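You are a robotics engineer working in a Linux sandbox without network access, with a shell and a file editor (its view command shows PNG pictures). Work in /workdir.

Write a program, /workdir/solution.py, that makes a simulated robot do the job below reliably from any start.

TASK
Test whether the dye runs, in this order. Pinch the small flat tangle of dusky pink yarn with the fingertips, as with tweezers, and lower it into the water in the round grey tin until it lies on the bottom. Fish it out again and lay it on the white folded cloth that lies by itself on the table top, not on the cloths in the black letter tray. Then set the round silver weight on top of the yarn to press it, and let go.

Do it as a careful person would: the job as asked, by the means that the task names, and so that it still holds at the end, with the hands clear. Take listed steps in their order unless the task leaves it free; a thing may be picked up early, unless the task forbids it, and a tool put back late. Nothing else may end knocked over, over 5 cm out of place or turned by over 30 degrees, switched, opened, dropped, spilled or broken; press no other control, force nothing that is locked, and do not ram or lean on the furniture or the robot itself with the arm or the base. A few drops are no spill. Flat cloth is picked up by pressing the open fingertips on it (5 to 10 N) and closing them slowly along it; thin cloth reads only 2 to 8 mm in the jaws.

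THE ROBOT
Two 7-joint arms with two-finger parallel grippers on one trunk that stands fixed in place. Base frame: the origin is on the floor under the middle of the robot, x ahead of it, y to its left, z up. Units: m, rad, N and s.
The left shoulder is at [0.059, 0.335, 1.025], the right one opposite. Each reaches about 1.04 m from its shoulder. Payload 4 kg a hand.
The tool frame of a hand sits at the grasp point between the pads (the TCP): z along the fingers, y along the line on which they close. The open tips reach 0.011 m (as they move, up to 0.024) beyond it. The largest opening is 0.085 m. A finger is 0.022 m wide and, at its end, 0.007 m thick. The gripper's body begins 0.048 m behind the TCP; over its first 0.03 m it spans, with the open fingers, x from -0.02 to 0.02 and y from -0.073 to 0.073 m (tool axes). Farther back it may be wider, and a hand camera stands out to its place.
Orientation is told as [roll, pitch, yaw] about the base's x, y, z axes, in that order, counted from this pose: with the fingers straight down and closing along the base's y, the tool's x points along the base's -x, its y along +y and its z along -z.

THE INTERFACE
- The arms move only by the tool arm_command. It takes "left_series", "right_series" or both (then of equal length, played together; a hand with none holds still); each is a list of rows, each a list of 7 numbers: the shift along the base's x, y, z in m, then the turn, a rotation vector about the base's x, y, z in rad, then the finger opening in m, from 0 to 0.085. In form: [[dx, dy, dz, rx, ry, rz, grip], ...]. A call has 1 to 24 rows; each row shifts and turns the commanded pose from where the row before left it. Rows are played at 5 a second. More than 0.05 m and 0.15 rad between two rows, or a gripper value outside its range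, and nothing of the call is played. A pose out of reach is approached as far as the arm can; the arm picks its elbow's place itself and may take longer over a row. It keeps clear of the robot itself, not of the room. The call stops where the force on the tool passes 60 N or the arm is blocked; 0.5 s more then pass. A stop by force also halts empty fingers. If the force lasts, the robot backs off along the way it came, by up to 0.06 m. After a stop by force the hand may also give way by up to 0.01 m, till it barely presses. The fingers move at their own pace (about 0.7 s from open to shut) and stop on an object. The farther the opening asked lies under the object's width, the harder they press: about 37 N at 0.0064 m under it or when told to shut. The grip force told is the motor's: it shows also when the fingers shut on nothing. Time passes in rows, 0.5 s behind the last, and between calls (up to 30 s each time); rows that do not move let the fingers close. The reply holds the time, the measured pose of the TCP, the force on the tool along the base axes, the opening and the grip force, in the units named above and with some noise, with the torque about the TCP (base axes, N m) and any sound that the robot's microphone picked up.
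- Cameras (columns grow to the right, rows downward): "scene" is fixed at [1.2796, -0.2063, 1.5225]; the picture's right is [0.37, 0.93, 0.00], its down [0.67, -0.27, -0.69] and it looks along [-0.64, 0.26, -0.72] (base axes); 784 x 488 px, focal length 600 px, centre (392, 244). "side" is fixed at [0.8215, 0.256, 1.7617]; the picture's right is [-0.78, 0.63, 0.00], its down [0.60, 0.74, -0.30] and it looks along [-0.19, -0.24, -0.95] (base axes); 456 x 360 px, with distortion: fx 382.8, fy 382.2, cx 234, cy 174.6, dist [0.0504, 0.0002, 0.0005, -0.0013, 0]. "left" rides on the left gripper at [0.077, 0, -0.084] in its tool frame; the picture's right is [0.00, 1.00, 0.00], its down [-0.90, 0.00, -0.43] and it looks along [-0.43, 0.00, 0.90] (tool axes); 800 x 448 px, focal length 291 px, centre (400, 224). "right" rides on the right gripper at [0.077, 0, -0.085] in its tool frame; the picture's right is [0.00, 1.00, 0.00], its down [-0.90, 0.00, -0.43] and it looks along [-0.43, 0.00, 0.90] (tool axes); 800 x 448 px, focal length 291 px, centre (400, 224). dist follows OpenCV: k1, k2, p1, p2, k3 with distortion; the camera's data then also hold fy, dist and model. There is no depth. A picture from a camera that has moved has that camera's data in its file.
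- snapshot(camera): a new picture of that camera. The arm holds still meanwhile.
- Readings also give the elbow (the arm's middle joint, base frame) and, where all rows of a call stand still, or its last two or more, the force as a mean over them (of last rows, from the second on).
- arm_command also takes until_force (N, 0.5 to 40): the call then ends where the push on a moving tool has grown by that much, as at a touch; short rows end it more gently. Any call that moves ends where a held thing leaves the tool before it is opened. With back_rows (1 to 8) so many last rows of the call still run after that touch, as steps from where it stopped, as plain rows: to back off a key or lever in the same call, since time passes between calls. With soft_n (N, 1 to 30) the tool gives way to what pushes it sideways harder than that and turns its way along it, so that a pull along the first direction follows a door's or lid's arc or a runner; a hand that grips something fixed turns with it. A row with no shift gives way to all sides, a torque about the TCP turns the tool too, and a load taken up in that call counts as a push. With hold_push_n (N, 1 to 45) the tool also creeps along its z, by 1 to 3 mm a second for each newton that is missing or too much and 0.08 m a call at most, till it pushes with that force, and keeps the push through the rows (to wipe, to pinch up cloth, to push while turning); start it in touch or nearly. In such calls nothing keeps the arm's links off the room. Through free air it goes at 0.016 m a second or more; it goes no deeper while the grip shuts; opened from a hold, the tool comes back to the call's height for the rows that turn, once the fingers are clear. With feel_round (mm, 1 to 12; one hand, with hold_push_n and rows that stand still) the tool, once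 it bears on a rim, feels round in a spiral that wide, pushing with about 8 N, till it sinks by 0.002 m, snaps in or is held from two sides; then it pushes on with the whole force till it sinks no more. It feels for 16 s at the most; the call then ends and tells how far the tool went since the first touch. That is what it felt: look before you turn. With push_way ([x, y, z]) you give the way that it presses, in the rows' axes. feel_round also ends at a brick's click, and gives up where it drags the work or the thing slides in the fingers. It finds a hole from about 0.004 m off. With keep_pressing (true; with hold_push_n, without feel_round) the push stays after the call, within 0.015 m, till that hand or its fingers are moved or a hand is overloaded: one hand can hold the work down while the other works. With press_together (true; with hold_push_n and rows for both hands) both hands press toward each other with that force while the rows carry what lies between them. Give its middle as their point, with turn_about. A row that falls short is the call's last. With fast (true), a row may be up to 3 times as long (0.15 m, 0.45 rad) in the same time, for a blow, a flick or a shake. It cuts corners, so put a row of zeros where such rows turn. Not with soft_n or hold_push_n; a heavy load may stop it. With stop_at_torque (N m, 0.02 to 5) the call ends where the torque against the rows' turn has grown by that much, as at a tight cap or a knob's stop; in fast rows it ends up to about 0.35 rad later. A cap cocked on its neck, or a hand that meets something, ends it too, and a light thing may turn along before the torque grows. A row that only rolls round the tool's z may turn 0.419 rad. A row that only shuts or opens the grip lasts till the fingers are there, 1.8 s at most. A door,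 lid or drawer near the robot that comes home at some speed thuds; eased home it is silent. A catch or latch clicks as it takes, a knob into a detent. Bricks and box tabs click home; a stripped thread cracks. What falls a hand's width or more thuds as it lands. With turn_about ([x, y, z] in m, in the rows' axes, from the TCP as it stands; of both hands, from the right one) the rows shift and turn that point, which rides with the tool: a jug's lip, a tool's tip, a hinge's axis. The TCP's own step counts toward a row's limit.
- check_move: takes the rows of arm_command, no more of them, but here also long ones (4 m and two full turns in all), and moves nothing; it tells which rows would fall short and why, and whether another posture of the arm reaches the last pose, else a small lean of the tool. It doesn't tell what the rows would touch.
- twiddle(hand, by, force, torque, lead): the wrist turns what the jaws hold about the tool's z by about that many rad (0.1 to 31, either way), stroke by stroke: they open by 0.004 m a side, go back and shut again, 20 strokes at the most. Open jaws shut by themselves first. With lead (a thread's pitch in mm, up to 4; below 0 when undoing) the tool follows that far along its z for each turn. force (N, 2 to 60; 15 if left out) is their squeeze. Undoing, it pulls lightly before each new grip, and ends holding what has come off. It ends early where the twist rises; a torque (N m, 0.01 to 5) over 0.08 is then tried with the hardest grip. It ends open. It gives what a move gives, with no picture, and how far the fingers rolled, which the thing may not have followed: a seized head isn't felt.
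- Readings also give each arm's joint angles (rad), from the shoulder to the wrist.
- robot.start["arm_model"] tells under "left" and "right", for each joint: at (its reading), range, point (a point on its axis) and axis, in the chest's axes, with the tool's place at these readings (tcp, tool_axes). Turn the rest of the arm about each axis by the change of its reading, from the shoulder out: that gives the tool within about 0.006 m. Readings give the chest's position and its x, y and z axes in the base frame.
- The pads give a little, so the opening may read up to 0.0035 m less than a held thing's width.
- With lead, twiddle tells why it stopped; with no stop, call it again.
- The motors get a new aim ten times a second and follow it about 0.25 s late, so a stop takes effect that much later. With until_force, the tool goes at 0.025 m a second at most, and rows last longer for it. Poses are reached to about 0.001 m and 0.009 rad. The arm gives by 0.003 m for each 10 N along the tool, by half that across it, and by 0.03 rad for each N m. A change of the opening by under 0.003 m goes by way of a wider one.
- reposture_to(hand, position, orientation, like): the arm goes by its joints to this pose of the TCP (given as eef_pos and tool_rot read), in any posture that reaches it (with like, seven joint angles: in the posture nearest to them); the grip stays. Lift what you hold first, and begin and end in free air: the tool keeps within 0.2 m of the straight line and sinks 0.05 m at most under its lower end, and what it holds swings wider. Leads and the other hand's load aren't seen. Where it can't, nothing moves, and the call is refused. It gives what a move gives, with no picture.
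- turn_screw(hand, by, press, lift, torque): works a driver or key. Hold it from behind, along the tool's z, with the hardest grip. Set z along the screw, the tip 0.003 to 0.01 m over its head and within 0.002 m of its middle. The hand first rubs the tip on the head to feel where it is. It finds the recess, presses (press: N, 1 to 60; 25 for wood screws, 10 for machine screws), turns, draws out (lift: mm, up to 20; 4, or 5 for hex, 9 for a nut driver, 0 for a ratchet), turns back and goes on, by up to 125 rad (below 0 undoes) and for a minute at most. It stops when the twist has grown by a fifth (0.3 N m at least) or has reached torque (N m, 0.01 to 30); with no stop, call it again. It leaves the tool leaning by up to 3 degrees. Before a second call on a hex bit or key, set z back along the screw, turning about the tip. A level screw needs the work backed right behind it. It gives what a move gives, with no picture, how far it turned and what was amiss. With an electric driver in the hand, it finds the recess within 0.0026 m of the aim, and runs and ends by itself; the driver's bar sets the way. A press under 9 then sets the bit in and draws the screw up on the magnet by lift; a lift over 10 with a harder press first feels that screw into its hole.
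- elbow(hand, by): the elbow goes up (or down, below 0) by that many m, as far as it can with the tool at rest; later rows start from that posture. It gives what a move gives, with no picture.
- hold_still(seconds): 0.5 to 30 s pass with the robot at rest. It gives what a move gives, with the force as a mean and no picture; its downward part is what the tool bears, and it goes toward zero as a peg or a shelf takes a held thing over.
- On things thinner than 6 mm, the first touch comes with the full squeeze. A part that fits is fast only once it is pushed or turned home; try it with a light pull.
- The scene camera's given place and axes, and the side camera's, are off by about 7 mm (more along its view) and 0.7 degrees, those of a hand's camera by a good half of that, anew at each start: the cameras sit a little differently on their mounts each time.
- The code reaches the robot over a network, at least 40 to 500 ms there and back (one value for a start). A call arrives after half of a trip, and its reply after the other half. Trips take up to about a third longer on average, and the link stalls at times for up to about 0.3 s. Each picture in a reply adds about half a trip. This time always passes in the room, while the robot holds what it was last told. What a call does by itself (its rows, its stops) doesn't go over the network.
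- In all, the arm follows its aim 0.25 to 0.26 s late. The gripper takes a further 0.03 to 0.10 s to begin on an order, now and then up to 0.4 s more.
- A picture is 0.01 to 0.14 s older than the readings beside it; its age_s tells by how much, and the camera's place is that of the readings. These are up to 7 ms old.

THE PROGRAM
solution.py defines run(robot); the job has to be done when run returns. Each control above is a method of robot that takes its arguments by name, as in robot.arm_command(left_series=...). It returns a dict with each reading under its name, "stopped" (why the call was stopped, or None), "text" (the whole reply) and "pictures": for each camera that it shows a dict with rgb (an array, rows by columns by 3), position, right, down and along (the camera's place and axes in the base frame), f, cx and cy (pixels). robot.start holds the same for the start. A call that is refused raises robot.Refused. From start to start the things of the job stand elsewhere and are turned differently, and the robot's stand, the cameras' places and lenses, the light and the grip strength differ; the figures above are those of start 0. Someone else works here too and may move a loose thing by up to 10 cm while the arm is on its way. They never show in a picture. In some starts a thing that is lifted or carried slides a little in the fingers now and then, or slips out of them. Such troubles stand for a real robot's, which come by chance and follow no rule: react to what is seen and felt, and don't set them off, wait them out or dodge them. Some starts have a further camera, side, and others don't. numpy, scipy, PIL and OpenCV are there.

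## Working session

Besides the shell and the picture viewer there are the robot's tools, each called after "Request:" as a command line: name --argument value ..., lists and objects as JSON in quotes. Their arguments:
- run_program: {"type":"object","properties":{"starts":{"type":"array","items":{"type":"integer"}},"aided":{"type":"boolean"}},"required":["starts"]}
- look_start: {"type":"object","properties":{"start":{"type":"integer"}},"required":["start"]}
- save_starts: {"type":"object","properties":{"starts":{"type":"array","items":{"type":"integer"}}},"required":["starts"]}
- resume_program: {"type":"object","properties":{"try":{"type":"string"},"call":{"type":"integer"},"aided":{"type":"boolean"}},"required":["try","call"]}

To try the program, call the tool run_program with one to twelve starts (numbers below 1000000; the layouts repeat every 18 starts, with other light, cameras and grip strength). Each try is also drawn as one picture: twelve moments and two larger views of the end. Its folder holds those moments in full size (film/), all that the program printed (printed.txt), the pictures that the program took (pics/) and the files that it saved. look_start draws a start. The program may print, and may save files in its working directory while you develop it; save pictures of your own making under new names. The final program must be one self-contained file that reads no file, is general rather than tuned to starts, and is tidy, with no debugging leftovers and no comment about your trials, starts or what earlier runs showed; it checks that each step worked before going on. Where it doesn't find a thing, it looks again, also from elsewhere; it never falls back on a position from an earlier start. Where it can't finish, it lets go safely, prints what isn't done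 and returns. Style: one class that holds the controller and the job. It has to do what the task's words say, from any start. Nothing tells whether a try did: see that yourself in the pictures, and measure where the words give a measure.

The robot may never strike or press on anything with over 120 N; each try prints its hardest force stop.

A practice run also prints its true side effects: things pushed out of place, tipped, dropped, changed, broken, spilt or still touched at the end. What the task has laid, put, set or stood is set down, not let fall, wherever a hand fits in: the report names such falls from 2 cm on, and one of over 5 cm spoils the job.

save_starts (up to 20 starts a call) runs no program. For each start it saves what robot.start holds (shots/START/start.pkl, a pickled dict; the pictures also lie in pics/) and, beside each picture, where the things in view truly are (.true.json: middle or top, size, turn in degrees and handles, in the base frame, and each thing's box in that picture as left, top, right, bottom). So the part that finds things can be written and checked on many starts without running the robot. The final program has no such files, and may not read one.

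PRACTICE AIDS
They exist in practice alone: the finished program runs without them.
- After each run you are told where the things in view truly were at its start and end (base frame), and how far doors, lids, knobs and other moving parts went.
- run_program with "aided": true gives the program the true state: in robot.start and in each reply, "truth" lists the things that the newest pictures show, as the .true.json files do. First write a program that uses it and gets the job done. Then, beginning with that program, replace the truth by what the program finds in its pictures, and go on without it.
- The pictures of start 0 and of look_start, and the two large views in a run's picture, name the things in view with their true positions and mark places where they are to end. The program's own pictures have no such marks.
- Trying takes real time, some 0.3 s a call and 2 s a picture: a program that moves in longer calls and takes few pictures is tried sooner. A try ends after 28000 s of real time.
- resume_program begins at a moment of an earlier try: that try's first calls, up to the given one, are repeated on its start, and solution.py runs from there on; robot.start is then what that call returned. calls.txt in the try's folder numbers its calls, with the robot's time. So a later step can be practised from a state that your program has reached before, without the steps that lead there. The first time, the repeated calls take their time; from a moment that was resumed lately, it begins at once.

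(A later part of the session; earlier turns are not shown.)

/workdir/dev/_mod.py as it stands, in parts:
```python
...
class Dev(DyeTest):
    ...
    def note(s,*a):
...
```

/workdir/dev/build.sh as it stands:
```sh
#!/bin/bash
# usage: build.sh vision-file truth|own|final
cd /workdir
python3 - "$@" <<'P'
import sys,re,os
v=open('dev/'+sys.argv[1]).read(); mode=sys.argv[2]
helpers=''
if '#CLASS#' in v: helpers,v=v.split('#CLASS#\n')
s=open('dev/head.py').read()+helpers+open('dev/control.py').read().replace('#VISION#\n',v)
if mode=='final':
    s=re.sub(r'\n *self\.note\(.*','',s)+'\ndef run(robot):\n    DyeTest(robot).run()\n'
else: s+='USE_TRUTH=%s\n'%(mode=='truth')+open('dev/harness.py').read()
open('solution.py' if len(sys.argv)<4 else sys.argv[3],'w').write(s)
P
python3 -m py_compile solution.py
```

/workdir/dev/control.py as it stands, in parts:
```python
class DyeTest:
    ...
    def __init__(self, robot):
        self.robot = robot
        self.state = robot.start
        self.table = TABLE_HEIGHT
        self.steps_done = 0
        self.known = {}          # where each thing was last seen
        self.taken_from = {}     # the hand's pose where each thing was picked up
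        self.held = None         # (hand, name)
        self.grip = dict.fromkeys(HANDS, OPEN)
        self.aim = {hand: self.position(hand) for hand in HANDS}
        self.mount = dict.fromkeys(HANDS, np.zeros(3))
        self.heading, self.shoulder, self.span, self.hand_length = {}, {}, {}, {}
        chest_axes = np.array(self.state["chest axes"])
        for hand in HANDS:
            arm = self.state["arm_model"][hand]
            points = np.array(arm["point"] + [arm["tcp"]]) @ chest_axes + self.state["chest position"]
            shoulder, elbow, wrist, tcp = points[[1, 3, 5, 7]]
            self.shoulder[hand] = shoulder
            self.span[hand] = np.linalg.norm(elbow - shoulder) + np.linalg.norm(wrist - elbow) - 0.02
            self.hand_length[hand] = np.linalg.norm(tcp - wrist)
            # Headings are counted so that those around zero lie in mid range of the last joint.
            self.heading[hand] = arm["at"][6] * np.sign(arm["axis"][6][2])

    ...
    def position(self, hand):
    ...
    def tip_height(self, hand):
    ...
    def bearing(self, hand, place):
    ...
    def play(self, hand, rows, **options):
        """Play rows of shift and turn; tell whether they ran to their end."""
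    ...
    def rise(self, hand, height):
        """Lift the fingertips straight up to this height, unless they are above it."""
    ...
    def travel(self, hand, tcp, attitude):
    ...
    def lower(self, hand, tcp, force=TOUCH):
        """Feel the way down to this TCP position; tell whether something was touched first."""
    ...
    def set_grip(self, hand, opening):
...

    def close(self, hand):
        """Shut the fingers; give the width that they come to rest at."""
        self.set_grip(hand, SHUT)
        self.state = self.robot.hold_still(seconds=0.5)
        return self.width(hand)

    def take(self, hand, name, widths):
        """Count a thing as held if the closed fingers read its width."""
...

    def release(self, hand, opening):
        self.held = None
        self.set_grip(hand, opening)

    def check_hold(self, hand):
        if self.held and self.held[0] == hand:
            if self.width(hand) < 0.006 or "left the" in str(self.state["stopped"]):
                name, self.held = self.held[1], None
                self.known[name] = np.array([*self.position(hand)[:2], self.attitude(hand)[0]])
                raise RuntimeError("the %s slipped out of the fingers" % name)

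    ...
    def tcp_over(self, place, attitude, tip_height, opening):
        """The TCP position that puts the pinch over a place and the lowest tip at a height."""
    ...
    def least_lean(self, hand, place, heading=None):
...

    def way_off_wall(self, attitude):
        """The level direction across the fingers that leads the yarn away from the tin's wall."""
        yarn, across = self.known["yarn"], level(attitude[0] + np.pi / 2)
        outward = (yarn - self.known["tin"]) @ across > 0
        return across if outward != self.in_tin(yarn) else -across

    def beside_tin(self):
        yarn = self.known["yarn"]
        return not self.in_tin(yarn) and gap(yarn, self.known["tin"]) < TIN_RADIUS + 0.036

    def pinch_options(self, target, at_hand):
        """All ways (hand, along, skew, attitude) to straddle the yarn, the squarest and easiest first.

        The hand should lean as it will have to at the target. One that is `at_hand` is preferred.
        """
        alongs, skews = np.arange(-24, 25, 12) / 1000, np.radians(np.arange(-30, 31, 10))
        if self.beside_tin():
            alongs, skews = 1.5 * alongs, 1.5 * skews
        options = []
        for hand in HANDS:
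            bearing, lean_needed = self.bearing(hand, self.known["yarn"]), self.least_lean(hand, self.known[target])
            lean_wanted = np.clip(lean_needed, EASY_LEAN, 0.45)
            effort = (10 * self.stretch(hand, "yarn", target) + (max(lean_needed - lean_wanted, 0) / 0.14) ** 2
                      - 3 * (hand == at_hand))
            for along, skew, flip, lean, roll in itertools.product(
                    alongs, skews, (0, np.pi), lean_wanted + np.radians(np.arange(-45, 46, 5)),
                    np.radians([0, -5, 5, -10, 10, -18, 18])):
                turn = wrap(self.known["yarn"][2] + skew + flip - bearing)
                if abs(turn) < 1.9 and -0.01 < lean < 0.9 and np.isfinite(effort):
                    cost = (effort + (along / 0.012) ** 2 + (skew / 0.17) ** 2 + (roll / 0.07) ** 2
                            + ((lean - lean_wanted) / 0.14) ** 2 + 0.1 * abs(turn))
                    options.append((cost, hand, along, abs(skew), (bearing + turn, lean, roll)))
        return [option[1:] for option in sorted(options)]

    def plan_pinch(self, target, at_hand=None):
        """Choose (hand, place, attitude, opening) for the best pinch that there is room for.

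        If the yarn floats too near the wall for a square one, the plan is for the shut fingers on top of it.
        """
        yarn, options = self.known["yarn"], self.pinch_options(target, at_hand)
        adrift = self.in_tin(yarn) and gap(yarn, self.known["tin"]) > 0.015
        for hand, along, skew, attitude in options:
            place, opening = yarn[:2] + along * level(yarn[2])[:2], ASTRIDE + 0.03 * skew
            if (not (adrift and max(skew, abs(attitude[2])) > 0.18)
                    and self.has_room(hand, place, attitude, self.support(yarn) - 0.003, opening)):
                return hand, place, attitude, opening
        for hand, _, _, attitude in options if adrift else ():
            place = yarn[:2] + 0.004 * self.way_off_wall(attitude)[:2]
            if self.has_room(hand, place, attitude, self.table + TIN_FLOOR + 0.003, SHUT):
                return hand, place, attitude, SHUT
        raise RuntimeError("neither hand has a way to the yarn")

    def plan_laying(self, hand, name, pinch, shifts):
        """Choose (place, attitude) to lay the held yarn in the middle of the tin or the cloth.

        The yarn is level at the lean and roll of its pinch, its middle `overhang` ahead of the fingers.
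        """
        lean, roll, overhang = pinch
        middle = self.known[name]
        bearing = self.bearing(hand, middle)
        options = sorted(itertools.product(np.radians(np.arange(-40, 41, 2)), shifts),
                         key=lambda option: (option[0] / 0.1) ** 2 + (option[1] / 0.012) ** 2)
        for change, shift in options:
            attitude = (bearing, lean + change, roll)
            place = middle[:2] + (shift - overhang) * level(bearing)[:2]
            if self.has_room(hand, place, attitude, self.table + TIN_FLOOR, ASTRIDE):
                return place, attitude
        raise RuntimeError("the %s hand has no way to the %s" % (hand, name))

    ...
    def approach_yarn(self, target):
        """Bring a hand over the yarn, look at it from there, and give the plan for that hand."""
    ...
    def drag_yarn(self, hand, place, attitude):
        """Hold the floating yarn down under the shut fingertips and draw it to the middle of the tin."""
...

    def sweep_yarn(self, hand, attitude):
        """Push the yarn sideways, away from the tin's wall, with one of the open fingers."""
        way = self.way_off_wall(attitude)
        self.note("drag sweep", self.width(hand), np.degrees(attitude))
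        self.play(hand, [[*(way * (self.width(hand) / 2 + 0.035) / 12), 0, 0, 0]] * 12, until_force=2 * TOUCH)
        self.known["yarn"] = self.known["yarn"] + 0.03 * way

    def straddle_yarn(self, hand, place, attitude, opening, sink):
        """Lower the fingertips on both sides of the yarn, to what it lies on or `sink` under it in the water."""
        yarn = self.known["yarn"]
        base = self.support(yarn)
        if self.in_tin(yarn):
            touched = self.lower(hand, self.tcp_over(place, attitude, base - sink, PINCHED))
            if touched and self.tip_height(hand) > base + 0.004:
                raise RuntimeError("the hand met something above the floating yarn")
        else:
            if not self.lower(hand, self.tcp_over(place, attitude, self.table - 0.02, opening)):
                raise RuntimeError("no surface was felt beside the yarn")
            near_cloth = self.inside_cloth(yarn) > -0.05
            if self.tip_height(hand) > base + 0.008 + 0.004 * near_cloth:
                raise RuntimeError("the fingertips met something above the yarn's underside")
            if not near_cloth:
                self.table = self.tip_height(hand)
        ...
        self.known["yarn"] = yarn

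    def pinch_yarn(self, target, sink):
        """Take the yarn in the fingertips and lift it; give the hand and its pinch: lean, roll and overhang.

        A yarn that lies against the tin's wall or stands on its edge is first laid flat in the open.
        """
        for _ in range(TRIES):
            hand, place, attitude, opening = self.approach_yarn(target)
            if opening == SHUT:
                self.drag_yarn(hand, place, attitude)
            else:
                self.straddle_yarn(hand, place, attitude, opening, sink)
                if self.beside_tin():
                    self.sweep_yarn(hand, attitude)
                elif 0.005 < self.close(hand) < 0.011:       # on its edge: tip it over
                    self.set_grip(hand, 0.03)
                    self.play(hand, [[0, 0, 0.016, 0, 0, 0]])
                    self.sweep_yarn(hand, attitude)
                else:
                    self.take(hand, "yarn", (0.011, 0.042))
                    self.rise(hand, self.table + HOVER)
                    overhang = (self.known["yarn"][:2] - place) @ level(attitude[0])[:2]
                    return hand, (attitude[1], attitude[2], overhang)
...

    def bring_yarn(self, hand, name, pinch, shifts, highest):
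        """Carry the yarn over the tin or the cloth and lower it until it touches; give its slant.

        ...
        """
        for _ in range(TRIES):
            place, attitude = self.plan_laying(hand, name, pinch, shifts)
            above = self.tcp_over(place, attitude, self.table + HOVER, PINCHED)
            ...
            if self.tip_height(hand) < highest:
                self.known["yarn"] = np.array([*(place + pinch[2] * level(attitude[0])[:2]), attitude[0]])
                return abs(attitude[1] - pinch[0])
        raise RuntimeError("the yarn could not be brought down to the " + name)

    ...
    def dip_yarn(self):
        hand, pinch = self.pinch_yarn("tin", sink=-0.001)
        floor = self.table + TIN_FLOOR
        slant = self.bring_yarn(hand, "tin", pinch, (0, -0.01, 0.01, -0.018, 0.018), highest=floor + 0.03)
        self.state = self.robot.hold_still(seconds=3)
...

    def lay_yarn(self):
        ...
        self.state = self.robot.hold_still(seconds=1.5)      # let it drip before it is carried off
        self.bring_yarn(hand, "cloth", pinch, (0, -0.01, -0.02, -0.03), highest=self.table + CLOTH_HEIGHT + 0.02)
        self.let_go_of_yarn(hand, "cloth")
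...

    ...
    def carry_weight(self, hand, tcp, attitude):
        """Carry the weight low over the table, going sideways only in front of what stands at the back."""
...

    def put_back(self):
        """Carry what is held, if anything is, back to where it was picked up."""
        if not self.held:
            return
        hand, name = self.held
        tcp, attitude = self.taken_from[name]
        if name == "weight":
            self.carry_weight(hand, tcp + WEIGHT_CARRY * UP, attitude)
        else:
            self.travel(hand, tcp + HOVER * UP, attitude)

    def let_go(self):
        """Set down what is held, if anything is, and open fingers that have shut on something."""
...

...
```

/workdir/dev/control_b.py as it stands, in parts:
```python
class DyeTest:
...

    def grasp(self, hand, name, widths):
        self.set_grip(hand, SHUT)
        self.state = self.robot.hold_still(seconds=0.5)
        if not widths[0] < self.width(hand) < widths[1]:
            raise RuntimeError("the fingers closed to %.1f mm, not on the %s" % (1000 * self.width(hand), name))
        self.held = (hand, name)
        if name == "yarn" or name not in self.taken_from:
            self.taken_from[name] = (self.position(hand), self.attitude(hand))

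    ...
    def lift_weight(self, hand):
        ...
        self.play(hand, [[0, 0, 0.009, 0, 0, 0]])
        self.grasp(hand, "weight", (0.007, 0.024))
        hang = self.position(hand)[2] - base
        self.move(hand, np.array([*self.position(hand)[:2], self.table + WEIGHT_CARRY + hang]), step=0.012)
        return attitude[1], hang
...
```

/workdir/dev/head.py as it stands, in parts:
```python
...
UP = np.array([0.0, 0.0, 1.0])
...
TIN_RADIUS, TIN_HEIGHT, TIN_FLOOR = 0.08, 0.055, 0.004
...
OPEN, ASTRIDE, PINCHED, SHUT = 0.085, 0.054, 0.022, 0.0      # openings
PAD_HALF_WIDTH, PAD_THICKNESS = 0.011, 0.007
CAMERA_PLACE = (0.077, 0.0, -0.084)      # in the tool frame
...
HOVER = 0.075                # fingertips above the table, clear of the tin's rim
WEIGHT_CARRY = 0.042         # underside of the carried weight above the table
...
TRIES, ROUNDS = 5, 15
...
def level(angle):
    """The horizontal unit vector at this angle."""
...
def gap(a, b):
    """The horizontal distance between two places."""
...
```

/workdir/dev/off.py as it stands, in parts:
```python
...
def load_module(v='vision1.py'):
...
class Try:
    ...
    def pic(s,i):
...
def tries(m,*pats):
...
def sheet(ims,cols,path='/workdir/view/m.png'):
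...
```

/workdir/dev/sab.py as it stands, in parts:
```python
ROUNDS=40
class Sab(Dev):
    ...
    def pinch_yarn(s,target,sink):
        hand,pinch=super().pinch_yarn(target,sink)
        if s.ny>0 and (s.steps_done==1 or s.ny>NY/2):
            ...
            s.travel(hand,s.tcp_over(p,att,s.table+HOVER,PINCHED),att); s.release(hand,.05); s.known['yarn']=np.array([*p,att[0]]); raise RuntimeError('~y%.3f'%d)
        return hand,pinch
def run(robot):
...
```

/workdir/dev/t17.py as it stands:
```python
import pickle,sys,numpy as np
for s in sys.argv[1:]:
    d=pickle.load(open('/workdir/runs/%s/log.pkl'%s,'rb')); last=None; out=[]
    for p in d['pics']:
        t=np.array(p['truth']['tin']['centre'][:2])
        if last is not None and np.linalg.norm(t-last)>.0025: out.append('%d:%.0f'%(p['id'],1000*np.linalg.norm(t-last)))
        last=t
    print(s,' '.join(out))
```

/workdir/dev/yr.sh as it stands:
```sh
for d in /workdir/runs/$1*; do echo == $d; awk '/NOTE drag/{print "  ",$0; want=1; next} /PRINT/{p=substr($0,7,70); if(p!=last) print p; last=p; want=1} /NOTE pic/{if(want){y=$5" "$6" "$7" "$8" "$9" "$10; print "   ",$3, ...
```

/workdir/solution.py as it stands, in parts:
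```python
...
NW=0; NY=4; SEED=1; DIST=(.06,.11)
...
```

Request:
run_program --starts '[58,60,61,62]' --aided true

```text
start 58: the program ran to its end; ended at 886 s after 416 calls; force stops 0; side effects: none; picture: runs/017_start58/film.png
truly, at the start (base frame, m): yarn tangle middle [0.811, -0.091, 0.746], turned -43.0 degrees; striped tin middle [0.762, -0.267, 0.767], turned -108.0 degrees; folded cotton middle [0.784, 0.108, 0.745], turned 95.0 degrees; pattern weight middle [0.79, 0.322, 0.766], turned -73.0 degrees
truly, at the end (base frame, m): yarn tangle middle [0.78, 0.104, 0.757], turned 114.0 degrees; striped tin middle [0.762, -0.269, 0.767], turned -107.0 degrees; folded cotton middle [0.784, 0.108, 0.745], turned 95.0 degrees; pattern weight middle [0.778, 0.106, 0.79], turned -89.0 degrees; pin pot middle [0.77, -0.45, 0.752], turned -90.0 degrees; calico piece middle [0.978, -0.326, 0.854], its own corners [[0.911, -0.2, 0.816], [0.91, -0.438, 0.806], [1.069, -0.444, 0.856], [1.076, -0.21, 0.86]], 78% lying open
truly, parts that move: copy key slides from 0 (shut) to 2 (open) mm: -0 at the start, -0 to -0 on the way, -0 at the end; copier power key slides from 0 (shut) to 2 (open) mm: -0 at the start, -0 to -0 on the way, -0 at the end
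Done: the dipped yarn lies on the cloth under the weight.

start 60: the program ran to its end; ended at 260 s after 137 calls; force stops 0; side effects: none; picture: runs/017_start60/film.png
truly, at the start (base frame, m): yarn tangle middle [0.801, -0.186, 0.746], turned 44.0 degrees; striped tin middle [0.724, -0.332, 0.767], turned -179.0 degrees; folded cotton middle [0.741, 0.145, 0.745], turned -91.0 degrees; pattern weight middle [0.743, 0.323, 0.766], turned -12.0 degrees
truly, at the end (base frame, m): yarn tangle middle [0.746, 0.146, 0.757], turned 117.0 degrees; striped tin middle [0.725, -0.334, 0.767], turned -179.0 degrees; folded cotton middle [0.742, 0.145, 0.745], turned -91.0 degrees; pattern weight middle [0.745, 0.149, 0.79], turned -27.0 degrees; pin pot middle [0.77, -0.45, 0.752], turned -90.0 degrees; calico piece middle [0.978, -0.326, 0.854], its own corners [[0.911, -0.2, 0.816], [0.91, -0.438, 0.806], [1.069, -0.444, 0.856], [1.076, -0.21, 0.86]], 78% lying open
truly, parts that move: copy key slides from 0 (shut) to 2 (open) mm: -0 at the start, -0 to -0 on the way, -0 at the end; copier power key slides from 0 (shut) to 2 (open) mm: -0 at the start, -0 to -0 on the way, -0 at the end
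Done: the dipped yarn lies on the cloth under the weight.

start 61: the program ran to its end; ended at 4239 s after 2066 calls; force stops 0; side effects: yarn ends was dropped, not set down; yarn tangle was let fall 7 cm into its place; picture: runs/017_start61/film.png
truly, at the start (base frame, m): yarn tangle middle [0.683, -0.145, 0.746], turned 160.0 degrees; striped tin middle [0.683, -0.382, 0.767], turned -176.0 degrees; folded cotton middle [0.689, 0.046, 0.745], turned 17.0 degrees; pattern weight middle [0.676, 0.245, 0.766], turned 103.0 degrees; pin pot middle [0.72, -0.5, 0.752], turned -90.0 degrees
truly, at the end (base frame, m): yarn tangle middle [0.707, -0.28, 0.746], turned 78.0 degrees; striped tin middle [0.683, -0.382, 0.767], turned -176.0 degrees; folded cotton middle [0.689, 0.046, 0.745], turned 17.0 degrees; pattern weight middle [0.676, 0.245, 0.766], turned 103.0 degrees; calico piece middle [0.928, -0.376, 0.854], its own corners [[0.861, -0.25, 0.816], [0.86, -0.487, 0.806], [1.019, -0.494, 0.856], [1.026, -0.26, 0.86]], 78% lying open; pin pot middle [0.72, -0.5, 0.752], turned -90.0 degrees
truly, parts that move: easel clamp slides from 0 (shut) to 30 (open) mm: -0 at the start, -0 to -0 on the way, -0 at the end
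Not done: fishing it out and laying it on the cloth; setting the weight on it.

start 62: the program ran to its end; ended at 151 s after 78 calls; force stops 0; side effects: yarn ends on the floor; picture: runs/017_start62/film.png
truly, at the start (base frame, m): yarn tangle middle [0.795, -0.086, 0.746], turned 78.0 degrees; striped tin middle [0.714, -0.238, 0.767], turned -89.0 degrees; folded cotton middle [0.732, 0.186, 0.745], turned 175.0 degrees; pattern weight middle [0.867, 0.52, 0.766], turned 152.0 degrees
truly, at the end (base frame, m): yarn tangle middle [0.364, -0.279, 0.006], turned -51.0 degrees; striped tin middle [0.714, -0.238, 0.767], turned -89.0 degrees; folded cotton middle [0.732, 0.186, 0.745], turned 175.0 degrees; pattern weight middle [0.867, 0.52, 0.766], turned 152.0 degrees; pin pot middle [0.77, -0.45, 0.752], turned -90.0 degrees; calico piece middle [0.978, -0.326, 0.854], its own corners [[0.911, -0.2, 0.816], [0.91, -0.438, 0.806], [1.069, -0.444, 0.856], [1.076, -0.21, 0.86]], 78% lying open
Giving up: could not find the yarn
Not done: lowering the yarn to the bottom of the tin; fishing it out and laying it on the cloth; setting the weight on it.
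```

```bash
cd /workdir/dev; ./yr.sh 017; python3 t17.py 017_start58 017_start60 017_start61 017_start62
```

```text
== /workdir/runs/017_start58
~y0.067| 6 yarn [0.763, -0.292, 0.759] y40.0 t180|~y0.091| 10 yarn [0.769, -0.157, 0.755] y146.0 t105| NOTE drag sweep 0.0619 [ 45.1281 15. -10. ]| 14 yarn [0.743, -0.145, 0.755] y-166.0 t105| NOTE drag sweep 0.0295 [76.171 15. 0. ]| 17 yarn [0.713, -0.144, 0.746] y-2.0 t0|~y0.086| 24 yarn [0.802, -0.172, 0.746] y84.0 t180| NOTE drag sweep 0.0702 [ 32.6415 20.7831 -10. ]| 28 yarn [0.802, -0.172, 0.746] y84.0 t180| NOTE drag sweep 0.0708 [ 30.3402 15.7831 -10. ]| 31 yarn [0.802, -0.172, 0.746] y84.0 t180| NOTE drag sweep 0.0706 [ 30.65 15.7831 -10. ]| 34 yarn [0.802, -0.172, 0.746] y84.0 t180| NOTE drag sweep 0.0706 [ 30.2511 15.7831 -10. ]| 37 yarn [0.802, -0.172, 0.746] y84.0 t180| NOTE drag sweep 0.0772 [ 41.8473 15.7831 -10. ]|the yarn could not be laid flat in the open| 40 yarn [0.802, -0.172, 0.746] y84.0 t180| NOTE drag sweep 0.0703 [ 32.4347 20.7831 -10. ]| 44 yarn [0.802, -0.172, 0.746] y84.0 t180| NOTE drag sweep 0.0704 [ 30.4831 15.7831 -10. ]| 47 yarn [0.802, -0.172, 0.746] y84.0 t180| NOTE drag sweep 0.0701 [ 30.7375 15.7831 -10. ]| 50 yarn [0.802, -0.172, 0.746] y84.0 t180| NOTE drag sweep 0.0702 [ 30.6343 15.7831 -10. ]| 53 yarn [0.802, -0.172, 0.746] y84.0 t180| NOTE drag sweep 0.0704 [ 31.0589 15.7831 -10. ]| 56 yarn [0.802, -0.172, 0.746] y84.0 t180| NOTE drag sweep 0.0705 [ 32.5809 20.7831 -10. ]| 60 yarn [0.802, -0.172, 0.746] y84.0 t180| NOTE drag sweep 0.07

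== /workdir/runs/017_start60
~y0.108| 6 yarn [0.722, -0.22, 0.746] y129.0 t0| NOTE drag sweep 0.0624 [53.632 5. 0. ]| 10 yarn [0.686, -0.2, 0.746] y153.0 t0|~y0.079| 13 yarn [0.71, -0.33, 0.76] y126.0 t0|~y0.066| 21 yarn [0.709, -0.361, 0.759] y-141.0 t180|~y0.110| 25 yarn [0.708, -0.23, 0.746] y-55.0 t180| NOTE drag sweep 0.0626 [51.3574 9. -5. ]| 29 yarn [0.683, -0.224, 0.746] y-16.0 t180|Done: the dipped yarn lies on the cloth under the weight.|

== /workdir/runs/017_start61
~y0.085| 8 yarn [0.68, -0.273, 0.746] y-96.0 t180| NOTE drag sweep 0.0702 [-34.459 15. 0. ]| 16 yarn [0.704, -0.252, 0.746] y-115.0 t180|~y0.103| 19 yarn [0.722, -0.282, 0.746] y-94.0 t180| NOTE drag sweep 0.0624 [14.1136 0. -5. ]| 23 yarn [0.711, -0.247, 0.746] y-86.0 t180|~y0.102| 29 yarn [0.707, -0.278, 0.746] y-73.0 t180| NOTE drag sweep 0.0625 [34.4148 0. -5. ]| 33 yarn [0.68, -0.242, 0.746] y-62.0 t180|~y0.078| 36 yarn [0.704, -0.282, 0.746] y79.0 t0| NOTE drag sweep 0.0772 [-58.1902 15. 0. ]| 40 yarn [0.704, -0.282, 0.746] y79.0 t0| NOTE drag sweep 0.0706 [-43.251 30. -10. ]| 43 yarn [0.704, -0.282, 0.746] y79.0 t0| NOTE drag sweep 0.0785 [-58.1409 15. 0. ]| 46 yarn [0.706, -0.281, 0.746] y79.0 t0| NOTE drag sweep 0.0701 [-43.2092 30. -10. ]| 49 yarn [0.706, -0.281, 0.746] y79.0 t0| NOTE drag sweep 0.0704 [-43.1757 30. -10. ]|the yarn could not be laid flat in the open| 52 yarn [0.706, -0.281, 0.746] y79.0 t0| NOTE drag sweep 0.0704 [-43.3242 30. -10. ]| 56 yarn [0.706, -0.281, 0.746] y79.0 t0| NOTE drag sweep 0.0785 [-58.1479 15. 0. ]| 59 yarn [0.707, -0.28, 0.746] y78.0 t0| NOTE drag sweep 0.0703 [-43.4117 30. -10. ]| 62 yarn [0.707, -0.28, 0.746] y78.0 t0| NOTE drag sweep 0.0704 [-43.4751 30. -10. ]| 65 yarn [0.707, -0.28, 0.746] y78.0 t0| NOTE drag sweep 0.0705 [-43.4157 30. -10. ]| 68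 yarn [0.707, -0.28, 0.746] y78.0 t0| NOTE drag sweep 0.0703 [-43.3519 30. -10. ]| 

== /workdir/runs/017_start62
~y0.071| 6 yarn [0.712, -0.267, 0.759] y-133.0 t180|~y0.092| 10 yarn [0.702, -0.146, 0.755] y-77.0 t132| NOTE drag sweep 0.0785 [67.4832 0. -5. ]| 16 yarn [0.678, -0.143, 0.755] y-60.0 t105| NOTE drag sweep 0.0624 [-106.4687 40.7831 5. ]| 19 yarn [0.364, -0.279, 0.006] y-51.0 t180|Giving up: could not find the yarn|Not done: lowering the yarn to the bottom of the tin; fishing it out a|

017_start58 
017_start60 
017_start61 
017_start62 
```

```bash
cd /workdir; seg(){ awk -v a="NOTE pic $2 " -v b="NOTE pic $3 " 'index($0,a){p=1} p{print} index($0,b){exit}' runs/$1/trace.txt | sed -e 's/ q\[.*\] e[0-9.]*//' -e 's/ weight \[.*//' -e 's/stopped in row//' | grep -v "det weight\|det cloth\|det tin\|NOTE size" | cut -c1-110; echo; }; seg 017_start61 38 40; seg 017_start62 16 19; cd dev; cat > t19.py <<'E'
from off import *
m=load_module()
t=next(tries(m,'017_start61')); ims=[t.pic(i)['rgb'][60:400,150:650] for i in (39,42)]
t=next(tries(m,'017_start62')); ims+=[t.pic(i)['rgb'][60:400,150:650] for i in (18,)]
sheet(ims,3)
E
python3 t19.py
```

```text
NOTE pic 38 right yarn [0.704, -0.282, 0.746] y79.0 t0
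NOTE det yarn 2.24 err [ 1.3 -0.6] -2.0
r t229.8 n5  [0.6676, -0.2673, 0.8313] F[0.2, 0.4, 0.3] w0.0768 g0  
r t234.7 n24 3.0 [0.6689, -0.268, 0.7561] F[0.3, -0.1, 1.1] w0.0778 g0  21 (right hand): touch 
r t235.5 n1  [0.6675, -0.2675, 0.7664] F[0.1, 0.0, -0.8] w0.0772 g0  
NOTE pic 39 right yarn [0.704, -0.282, 0.746] y79.0 t0
NOTE det yarn 2.30 err [ 1.1 -0.7] -3.0
NOTE drag sweep 0.0772 [-58.1902  15.       0.    ]
r t239.2 n12 6.0 [0.7292, -0.2294, 0.7662] F[0.3, -0.9, 0.4] w0.0772 g0  
r t241.2 n6  [0.7305, -0.2297, 0.8326] F[0.4, -0.4, -0.1] w0.0772 g0  
r t244.2 n12  [0.7289, -0.2613, 0.8466] F[0.3, -0.4, -0.4] w0.0854 g0  
NOTE pic 40 right yarn [0.704, -0.282, 0.746] y79.0 t0

NOTE pic 16 left yarn [0.678, -0.143, 0.755] y-60.0 t105
NOTE det yarn 2.03 err [6.1 1.4] 26.0
l t108.5 n17  [0.6855, -0.133, 0.8388] F[-0.4, -0.7, 0.7] w0.0851 g0  
NOTE pic 17 left yarn [0.678, -0.143, 0.755] y-60.0 t105
NOTE det yarn 1.63 err [ 2.8 -0.4] 29.0
l t111.0 n8  [0.6926, -0.1172, 0.8388] F[-0.3, -0.6, -0.5] w0.0624 g0  
l t115.9 n24 3.0 [0.6931, -0.117, 0.7635] F[-0.8, 0.1, 1.4] w0.0624 g1  21 (left hand): touch 
l t116.7 n1  [0.6931, -0.1169, 0.7667] F[0.7, 0.3, 0.1] w0.0624 g0  
NOTE pic 18 left yarn [0.678, -0.143, 0.755] y-60.0 t105
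NOTE det yarn 1.87 err [ 2.  -1.9] 28.0
NOTE drag sweep 0.0624 [-106.4687   40.7831    5.    ]
l t120.1 n12 6.0 [0.6292, -0.0965, 0.7671] F[0.2, 1.2, -0.3] w0.0624 g0  
l t121.9 n6  [0.6296, -0.0977, 0.8378] F[-0.1, -0.1, -0.9] w0.0624 g0   SOUND thud
l t124.0 n7  [0.6533, -0.1274, 0.8424] F[0.0, 0.8, 0.4] w0.0849 g0  
NOTE pic 19 left yarn [0.364, -0.279, 0.006] y-51.0 t180
```

View /workdir/view/m.png

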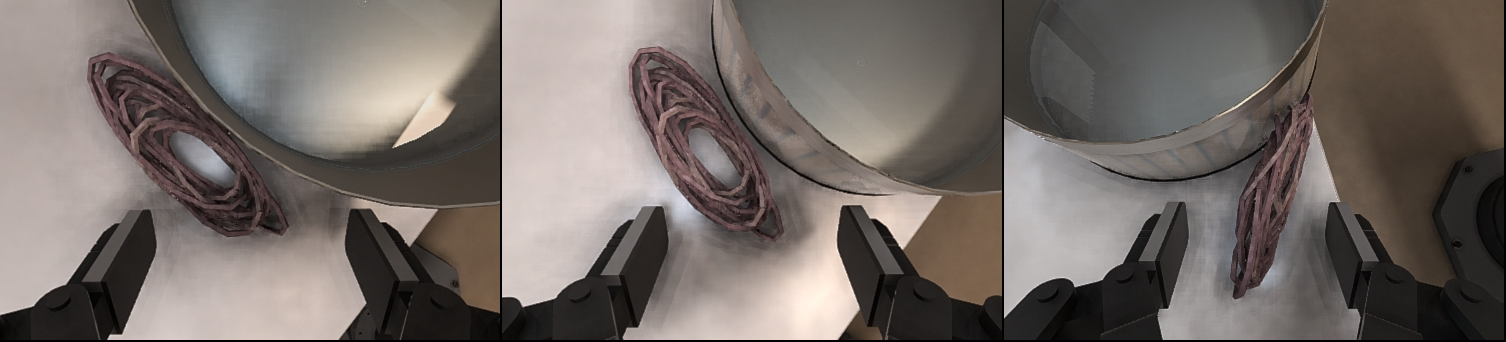

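```bash
cd /workdir/dev; python3 - <<'E'
s=open('control.py').read()
a=s.index('    def way_off_wall('); b=s.index('    def beside_tin(')
s=s[:a]+s[b:]
s=s.replace('''        alongs, skews = np.arange(-24, 25, 12) / 1000, np.radians(np.arange(-30, 31, 10))
        if self.beside_tin():
            alongs, skews = 1.5 * alongs, 1.5 * skews
''','''        alongs = np.arange(-2, 3) * (0.016 if self.beside_tin() else 0.012)
''').replace('''                    alongs, skews, (0, np.pi), lean_wanted + np.radians(np.arange(-45, 46, 5)),
                    np.radians([0, -5, 5, -10, 10, -18, 18])):''','''                    alongs, np.radians(np.arange(-30, 31, 10)), (0, np.pi),
                    lean_wanted + np.radians(np.arange(-45, 46, 5)), np.radians([0, -5, 5, -10, 10, -18, 18])):''')
s=s.replace('''        for hand, _, _, attitude in options if adrift else ():
            place = yarn[:2] + 0.004 * self.way_off_wall(attitude)[:2]
''','''        place = (0.9 * yarn + 0.1 * self.known["tin"])[:2]
        for hand, _, _, attitude in options if adrift else ():
''')
a=s.index('    def sweep_yarn('); b=s.index('    def straddle_yarn(')
s=s[:a]+'''    def set_yarn_aside(self, hand):
        """Lay the held yarn on the open table between the tin and the cloth; if it is on edge, tip it over."""
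        lean, roll, overhang = self.pinch
        tin, cloth = self.known["tin"], self.known["cloth"]
        way = (cloth - tin) * [1, 1, 0] / gap(cloth, tin)
        middle = tin + 2 * TIN_RADIUS * way
        heading = self.bearing(hand, middle)
        place = middle - overhang * level(heading)
        attitude = (heading, np.clip(self.least_lean(hand, place), lean, 1.1), roll)
        self.travel(hand, self.tcp_over(place, attitude, self.table + HOVER, PINCHED), attitude)
        self.lower(hand, self.tcp_over(place, attitude, self.table - 0.01, PINCHED))
        width = self.width(hand)
        self.note("drag aside", width, self.pinch, self.tip_height(hand) - self.table)
        self.release(hand, width + 0.024)
        if width < ON_EDGE:
            self.play(hand, [[0, 0, 0.016, 0, 0, 0]] + [[*(0.004 * way), 0, 0, 0]] * 11)
        self.known["yarn"] = np.array([*middle[:2], heading])

'''+s[b:]
a=s.index('    def pinch_yarn('); b=s.index('    def bring_yarn(')
s=s[:a]+'''    def pinch_yarn(self, target, sink):
        """Take the yarn in the fingertips and lift it; give the hand that holds it.

        A yarn that lies against the tin's wall or stands on its edge is first laid flat in the open.
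        """
        for _ in range(TRIES):
            hand, place, attitude, opening = self.approach_yarn(target)
            if opening == SHUT:
                self.drag_yarn(hand, place, attitude)
            else:
                self.straddle_yarn(hand, place, attitude, opening, sink)
                self.grasp(hand, "yarn", (0.006, 0.042))
                self.pinch = (*attitude[1:], (self.known["yarn"][:2] - place) @ level(attitude[0])[:2])
                self.rise(hand, self.table + HOVER)
                if self.width(hand) > ON_EDGE and not self.beside_tin():
                    return hand
                self.set_yarn_aside(hand)
            self.rise(hand, self.table + HOVER)
        raise RuntimeError("the yarn could not be laid flat in the open")

'''+s[b:]
a=s.index('    def close('); b=s.index('    def release(')
s=s[:a]+'''    def grasp(self, hand, name, widths):
        self.set_grip(hand, SHUT)
        self.state = self.robot.hold_still(seconds=0.5)
        if not widths[0] < self.width(hand) < widths[1]:
            raise RuntimeError("the fingers closed to %.1f mm, not on the %s" % (1000 * self.width(hand), name))
        self.held = (hand, name)

'''+s[b:]
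s=s.replace('''        self.close(hand)
        self.take(hand, "weight", (0.007, 0.024))
''','''        self.grasp(hand, "weight", (0.007, 0.024))
        self.weight_home = self.weight_home or (self.position(hand), attitude)
''')
s=s.replace('''        self.taken_from = {}     # the hand's pose where each thing was picked up
        self.held = None         # (hand, name)
''','''        self.held = None         # (hand, name)
        self.pinch = None        # lean and roll at which the held yarn is level, and its overhang ahead
        self.weight_home = None  # the hand's pose where the weight was first picked up
''')
s=s.replace("if self.width(hand) < 0.006 or","if self.width(hand) < 0.005 or")
s=s.replace('''    def plan_laying(self, hand, name, pinch, shifts):
        """Choose (place, attitude) to lay the held yarn in the middle of the tin or the cloth.

        The yarn is level at the lean and roll of its pinch, its middle `overhang` ahead of the fingers.
        """
        lean, roll, overhang = pinch
''','''    def plan_laying(self, hand, name, shifts):
        """Choose (place, attitude) to lay the held yarn level in the middle of the tin or the cloth."""
        lean, roll, overhang = self.pinch
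''')
s=s.replace('def bring_yarn(self, hand, name, pinch, shifts, highest)','def bring_yarn(self, hand, name, shifts, highest)').replace('self.plan_laying(hand, name, pinch, shifts)','self.plan_laying(hand, name, shifts)')
s=s.replace('''                self.known["yarn"] = np.array([*(place + pinch[2] * level(attitude[0])[:2]), attitude[0]])
                return abs(attitude[1] - pinch[0])''','''                lean, _, overhang = self.pinch
                self.known["yarn"] = np.array([*(place + overhang * level(attitude[0])[:2]), attitude[0]])
                return abs(attitude[1] - lean)''')
s=s.replace('hand, pinch = self.pinch_yarn','hand = self.pinch_yarn').replace('"tin", pinch, (0','"tin", (0').replace('"cloth", pinch, (0','"cloth", (0')
a=s.index('    def put_back('); b=s.index('    def let_go(self)')
s=s[:a]+'''    def put_back(self):
        """Carry what is held, if anything is, to a safe place: the yarn aside, the weight to where it stood."""
        if not self.held:
            return
        hand, name = self.held
        if name == "yarn":
            self.set_yarn_aside(hand)
        else:
            tcp, attitude = self.weight_home
            self.carry_weight(hand, tcp + WEIGHT_CARRY * UP, attitude)

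'''+s[b:]
open('control.py','w').write(s)
h=open('head.py').read()
h=h.replace('PAD_HALF_WIDTH, PAD_THICKNESS','ON_EDGE = 0.011              # a yarn that reads less in the jaws is held by its flat sides\nPAD_HALF_WIDTH, PAD_THICKNESS')
open('head.py','w').write(h)
b=open('sab.py').read()
b=b.replace('hand,pinch=super().pinch_yarn(target,sink)','hand=super().pinch_yarn(target,sink); pinch=s.pinch').replace('return hand,pinch','return hand').replace('ROUNDS=40','ROUNDS=NW+NY+8')
open('sab.py','w').write(b)
E
grep -n "taken_from\|way_off\|self.close\|self.take" control.py; sed -i 's/for r,angs in(.*/for r,angs in((.087,range(30,151,30)),(.096,range(30,151,30)),(.102,range(30,151,30))):/' t20.py; python3 t20.py; ./build.sh vision1.py final
```

```text
(0.762, -0.267) 0.087 NONE|NONE|NONE|NONE|NONE
(0.762, -0.267) 0.096 NONE|NONE|r a32 s30 l51 r-18|r a32 s30 l51 r-18|r a32 s30 l51 r-18
(0.762, -0.267) 0.102 NONE|l a32 s30 l50 r-10|r a32 s30 l51 r-10|r a32 s30 l51 r-10|r a32 s30 l51 r-10
(0.683, -0.382) 0.087 NONE|NONE|NONE|NONE|NONE
(0.683, -0.382) 0.096 NONE|r a32 s30 l50 r-18|r a32 s30 l50 r-18|r a32 s30 l50 r-18|r a32 s30 l50 r-18
(0.683, -0.382) 0.102 NONE|r a32 s30 l50 r-10|r a32 s30 l50 r-10|r a32 s30 l50 r-10|r a32 s30 l50 r-10
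(0.663, -0.269) 0.087 NONE|NONE|NONE|NONE|NONE
(0.663, -0.269) 0.096 NONE|l a32 s30 l50 r-18|r a32 s30 l51 r-18|r a32 s30 l51 r-18|r a32 s30 l51 r-18
(0.663, -0.269) 0.102 NONE|r a32 s30 l51 r-10|r a32 s30 l51 r-10|r a32 s30 l51 r-10|r a32 s30 l51 r-10
(0.724, -0.332) 0.087 NONE|NONE|NONE|NONE|NONE
(0.724, -0.332) 0.096 NONE|NONE|l a32 s30 l50 r-18|l a32 s30 l50 r-18|l a32 s30 l50 r18
(0.724, -0.332) 0.102 NONE|l a32 s30 l50 r-10|r a32 s30 l39 r-18|r a32 s30 l39 r-18|r a32 s30 l39 r-18
```

```bash
cd /workdir; python3 -m pyflakes solution.py 2>&1 | head; awk 'length>120{print FILENAME": "FNR": "length}' solution.py; grep -n "note\b\|truth" solution.py; wc -l solution.py; tail -5 solution.py
```

```text
python3.13: No module named pyflakes
solution.py: 997: 128
682:        """Look for a thing around its last place; note where it is and tell whether it is seen."""
1000 solution.py
        undone = STEP_NAMES[self.steps_done:]
        print("Not done: " + "; ".join(undone) + "." if undone else "Done: the dipped yarn lies on the cloth under the weight.")

def run(robot):
    DyeTest(robot).run()
```

Request:
run_program --starts '[200,201,202,203,204,205]'

```text
start 200: the program ran to its end; ended at 125 s after 63 calls; force stops 0; side effects: none; picture: runs/018_start200/film.png
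truly, at the start (base frame, m): yarn tangle middle [0.723, -0.062, 0.746], turned -109.0 degrees; striped tin middle [0.729, -0.236, 0.767], turned 20.0 degrees; folded cotton middle [0.7, 0.116, 0.745], turned -147.0 degrees; pattern weight middle [0.636, 0.418, 0.766], turned -17.0 degrees
truly, at the end (base frame, m): yarn tangle middle [0.705, 0.122, 0.757], turned -53.0 degrees; striped tin middle [0.729, -0.236, 0.767], turned 20.0 degrees; folded cotton middle [0.7, 0.116, 0.745], turned -147.0 degrees; pattern weight middle [0.704, 0.122, 0.789], turned -43.0 degrees; calico piece middle [0.928, -0.276, 0.854], its own corners [[0.861, -0.15, 0.816], [0.86, -0.387, 0.806], [1.019, -0.394, 0.856], [1.026, -0.16, 0.86]], 78% lying open; pin pot middle [0.72, -0.4, 0.752], turned -90.0 degrees; stitched canvas middle [0.873, -0.591, 0.949], turned -93.0 degrees; table easel middle [0.884, -0.579, 0.98], turned -90.0 degrees
truly, parts that move: copy key slides from 0 (shut) to 2 (open) mm: -0 at the start, -0 to -0 on the way, -0 at the end; copier power key slides from 0 (shut) to 2 (open) mm: -0 at the start, -0 to -0 on the way, -0 at the end
Done: the dipped yarn lies on the cloth under the weight.

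start 201: the program ran to its end; ended at 114 s after 63 calls; force stops 0; side effects: none; picture: runs/018_start201/film.png
truly, at the start (base frame, m): yarn tangle middle [0.744, -0.05, 0.746], turned 170.0 degrees; striped tin middle [0.722, -0.253, 0.767], turned -104.0 degrees; folded cotton middle [0.678, 0.163, 0.745], turned 83.0 degrees; pattern weight middle [0.685, 0.375, 0.766], turned -116.0 degrees; pin pot middle [0.72, -0.4, 0.752], turned -90.0 degrees
truly, at the end (base frame, m): yarn tangle middle [0.678, 0.161, 0.757], turned 132.0 degrees; striped tin middle [0.722, -0.253, 0.767], turned -104.0 degrees; folded cotton middle [0.678, 0.163, 0.745], turned 83.0 degrees; pattern weight middle [0.681, 0.165, 0.79], turned -134.0 degrees; calico piece middle [0.928, -0.275, 0.854], its own corners [[0.861, -0.15, 0.816], [0.86, -0.387, 0.806], [1.019, -0.394, 0.856], [1.026, -0.159, 0.86]], 78% lying open; pin pot middle [0.72, -0.4, 0.752], turned -90.0 degrees; stitched canvas middle [0.873, -0.59, 0.949], turned -93.0 degrees; table easel middle [0.885, -0.579, 0.98], turned -90.0 degrees
truly, parts that move: copy key slides from 0 (shut) to 2 (open) mm: -0 at the start, -0 to -0 on the way, -0 at the end; copier power key slides from 0 (shut) to 2 (open) mm: -0 at the start, -0 to -0 on the way, -0 at the end
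Done: the dipped yarn lies on the cloth under the weight.

start 202: the program ran to its end; ended at 162 s after 76 calls; force stops 0; side effects: none; picture: runs/018_start202/film.png
truly, at the start (base frame, m): yarn tangle middle [0.811, -0.091, 0.746], turned -43.0 degrees; striped tin middle [0.762, -0.267, 0.767], turned -108.0 degrees; folded cotton middle [0.784, 0.108, 0.745], turned 95.0 degrees; pattern weight middle [0.79, 0.322, 0.766], turned -73.0 degrees
truly, at the end (base frame, m): yarn tangle middle [0.787, 0.107, 0.757], turned -57.0 degrees; striped tin middle [0.762, -0.267, 0.767], turned -108.0 degrees; folded cotton middle [0.784, 0.108, 0.745], turned 95.0 degrees; pattern weight middle [0.788, 0.107, 0.79], turned -88.0 degrees; pin pot middle [0.77, -0.45, 0.752], turned -90.0 degrees; calico piece middle [0.978, -0.326, 0.854], its own corners [[0.911, -0.2, 0.816], [0.91, -0.438, 0.806], [1.069, -0.444, 0.856], [1.076, -0.21, 0.86]], 78% lying open
truly, parts that move: copy key slides from 0 (shut) to 2 (open) mm: -0 at the start, -0 to -0 on the way, -0 at the end; copier power key slides from 0 (shut) to 2 (open) mm: -0 at the start, -0 to -0 on the way, -0 at the end
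Setback: the fingers closed to 0.2 mm, not on the weight
Done: the dipped yarn lies on the cloth under the weight.

start 203: the program ran to its end; ended at 120 s after 64 calls; force stops 0; side effects: none; picture: runs/018_start203/film.png
truly, at the start (base frame, m): yarn tangle middle [0.768, -0.062, 0.746], turned -44.0 degrees; striped tin middle [0.685, -0.235, 0.767], turned 30.0 degrees; folded cotton middle [0.683, 0.107, 0.745], turned 179.0 degrees; pattern weight middle [0.775, 0.532, 0.766], turned 162.0 degrees; pin pot middle [0.72, -0.45, 0.752], turned -90.0 degrees
truly, at the end (base frame, m): yarn tangle middle [0.691, 0.107, 0.757], turned -50.0 degrees; striped tin middle [0.685, -0.235, 0.767], turned 30.0 degrees; folded cotton middle [0.683, 0.107, 0.745], turned 179.0 degrees; pattern weight middle [0.691, 0.109, 0.79], turned 126.0 degrees; calico piece middle [0.928, -0.326, 0.854], its own corners [[0.861, -0.2, 0.816], [0.86, -0.437, 0.806], [1.019, -0.444, 0.856], [1.026, -0.21, 0.86]], 78% lying open; pin pot middle [0.72, -0.45, 0.752], turned -90.0 degrees
truly, parts that move: copy key slides from 0 (shut) to 2 (open) mm: -0 at the start, -0 to -0 on the way, -0 at the end; copier power key slides from 0 (shut) to 2 (open) mm: -0 at the start, -0 to -0 on the way, -0 at the end
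Done: the dipped yarn lies on the cloth under the weight.

start 204: the program ran to its end; ended at 144 s after 75 calls; force stops 0; side effects: none; picture: runs/018_start204/film.png
truly, at the start (base frame, m): yarn tangle middle [0.801, -0.186, 0.746], turned 44.0 degrees; striped tin middle [0.724, -0.332, 0.767], turned -179.0 degrees; folded cotton middle [0.741, 0.145, 0.745], turned -91.0 degrees; pattern weight middle [0.743, 0.323, 0.766], turned -12.0 degrees; pin pot middle [0.77, -0.45, 0.752], turned -90.0 degrees
truly, at the end (base frame, m): yarn tangle middle [0.745, 0.148, 0.757], turned 127.0 degrees; striped tin middle [0.724, -0.332, 0.767], turned -179.0 degrees; folded cotton middle [0.741, 0.145, 0.745], turned -91.0 degrees; pattern weight middle [0.746, 0.152, 0.789], turned -26.0 degrees; pin pot middle [0.77, -0.45, 0.752], turned -90.0 degrees; calico piece middle [0.978, -0.325, 0.854], its own corners [[0.911, -0.2, 0.816], [0.91, -0.437, 0.806], [1.069, -0.444, 0.856], [1.076, -0.209, 0.86]], 78% lying open
truly, parts that move: copy key slides from 0 (shut) to 2 (open) mm: -0 at the start, -0 to -0 on the way, -0 at the end; copier power key slides from 0 (shut) to 2 (open) mm: -0 at the start, -0 to -0 on the way, -0 at the end
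Setback: the fingers closed to 0.0 mm, not on the yarn
Done: the dipped yarn lies on the cloth under the weight.

start 205: the program ran to its end; ended at 151 s after 68 calls; force stops 0; side effects: none; picture: runs/018_start205/film.png
truly, at the start (base frame, m): yarn tangle middle [0.683, -0.145, 0.746], turned 160.0 degrees; striped tin middle [0.683, -0.382, 0.767], turned -176.0 degrees; folded cotton middle [0.689, 0.046, 0.745], turned 17.0 degrees; pattern weight middle [0.676, 0.245, 0.766], turned 103.0 degrees
truly, at the end (base frame, m): yarn tangle middle [0.687, 0.044, 0.757], turned 123.0 degrees; striped tin middle [0.683, -0.382, 0.767], turned -176.0 degrees; folded cotton middle [0.689, 0.046, 0.745], turned 17.0 degrees; pattern weight middle [0.69, 0.048, 0.789], turned 86.0 degrees; calico piece middle [0.928, -0.376, 0.854], its own corners [[0.861, -0.25, 0.816], [0.86, -0.487, 0.806], [1.019, -0.494, 0.856], [1.026, -0.26, 0.86]], 78% lying open; pin pot middle [0.72, -0.5, 0.752], turned -90.0 degrees
truly, parts that move: copy key slides from 0 (shut) to 2 (open) mm: -0 at the start, -0 to -0 on the way, -0 at the end; copier power key slides from 0 (shut) to 2 (open) mm: -0 at the start, -0 to -0 on the way, -0 at the end
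Done: the dipped yarn lies on the cloth under the weight.
```

View /workdir/runs/018_start202/film.png

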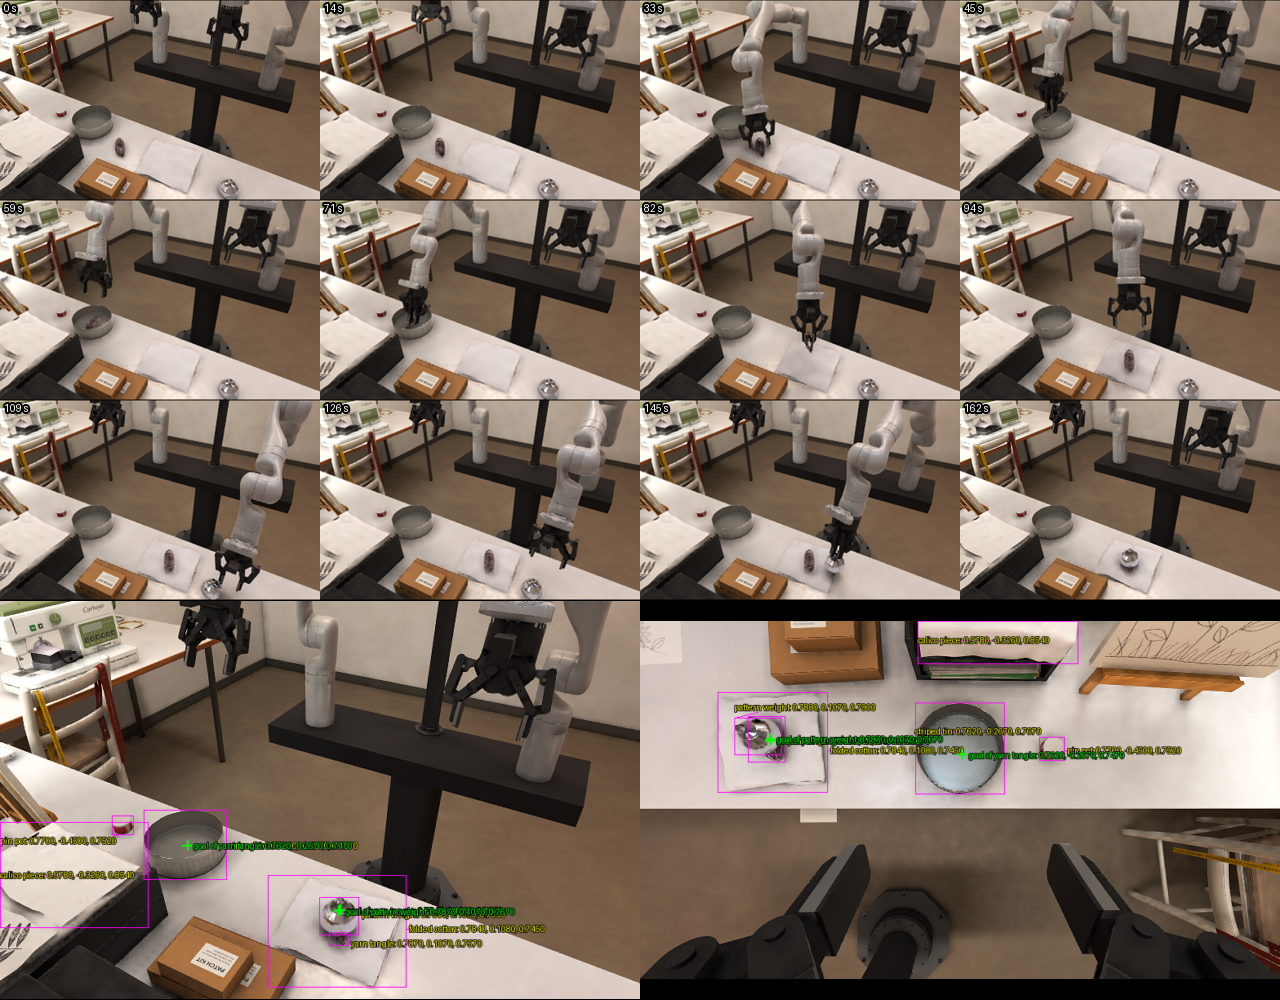

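```bash
cd /workdir/runs; ls 018_start202 018_start202/pics | tr '\n' ' '; sed -n '36,50p' 018_start202/calls.txt | cut -c1-200; ls 018_start204/pics | grep png | tr '\n' ' '
```

```text
018_start202: calls.txt film film.png pics printed.txt solution.py  018_start202/pics: 000_left.json 000_left.png 000_right.json 000_right.png 000_scene.json 000_scene.png 000_side.json 000_side.png 004_left.json 004_left.png 008_right.json 008_right.png 009_left.json 009_left.png 010_right.json 010_right.png 013_right.json 013_right.png 018_right.json 018_right.png 024_right.json 024_right.png 034_right.json 034_right.png 036_right.json 036_right.png 040_right.json 040_right.png 048_right.json 048_right.png 057_right.json 057_right.png 061_left.json 061_left.png 071_left.json 071_left.png 072_right.json 072_right.png 075_left.json 075_left.png 077_left.json 077_left.png 087_left.json 087_left.png 094_left.json 094_left.png 096_left.json 096_left.png 097_right.json 097_right.png 36 81.4 s arm_command
37 81.8 s snapshot
38 84.0 s arm_command
39 88.6 s arm_command
40 89.9 s arm_command
41 91.9 s arm_command
42 94.0 s arm_command
43 94.3 s snapshot
44 98.6 s arm_command
45 101.9 s arm_command
46 102.3 s snapshot
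47 104.6 s arm_command
48 109.5 s arm_command
49 110.5 s arm_command
50 112.0 s arm_command
000_left.png 000_right.png 000_scene.png 000_side.png 004_left.png 008_right.png 009_left.png 010_right.png 013_right.png 018_right.png 024_left.png 025_right.png 028_right.png 033_right.png 039_right.png 048_right.png 051_right.png 055_right.png 063_right.png 070_right.png 074_left.png 084_left.png 091_left.png 093_left.png 094_right.png 
```

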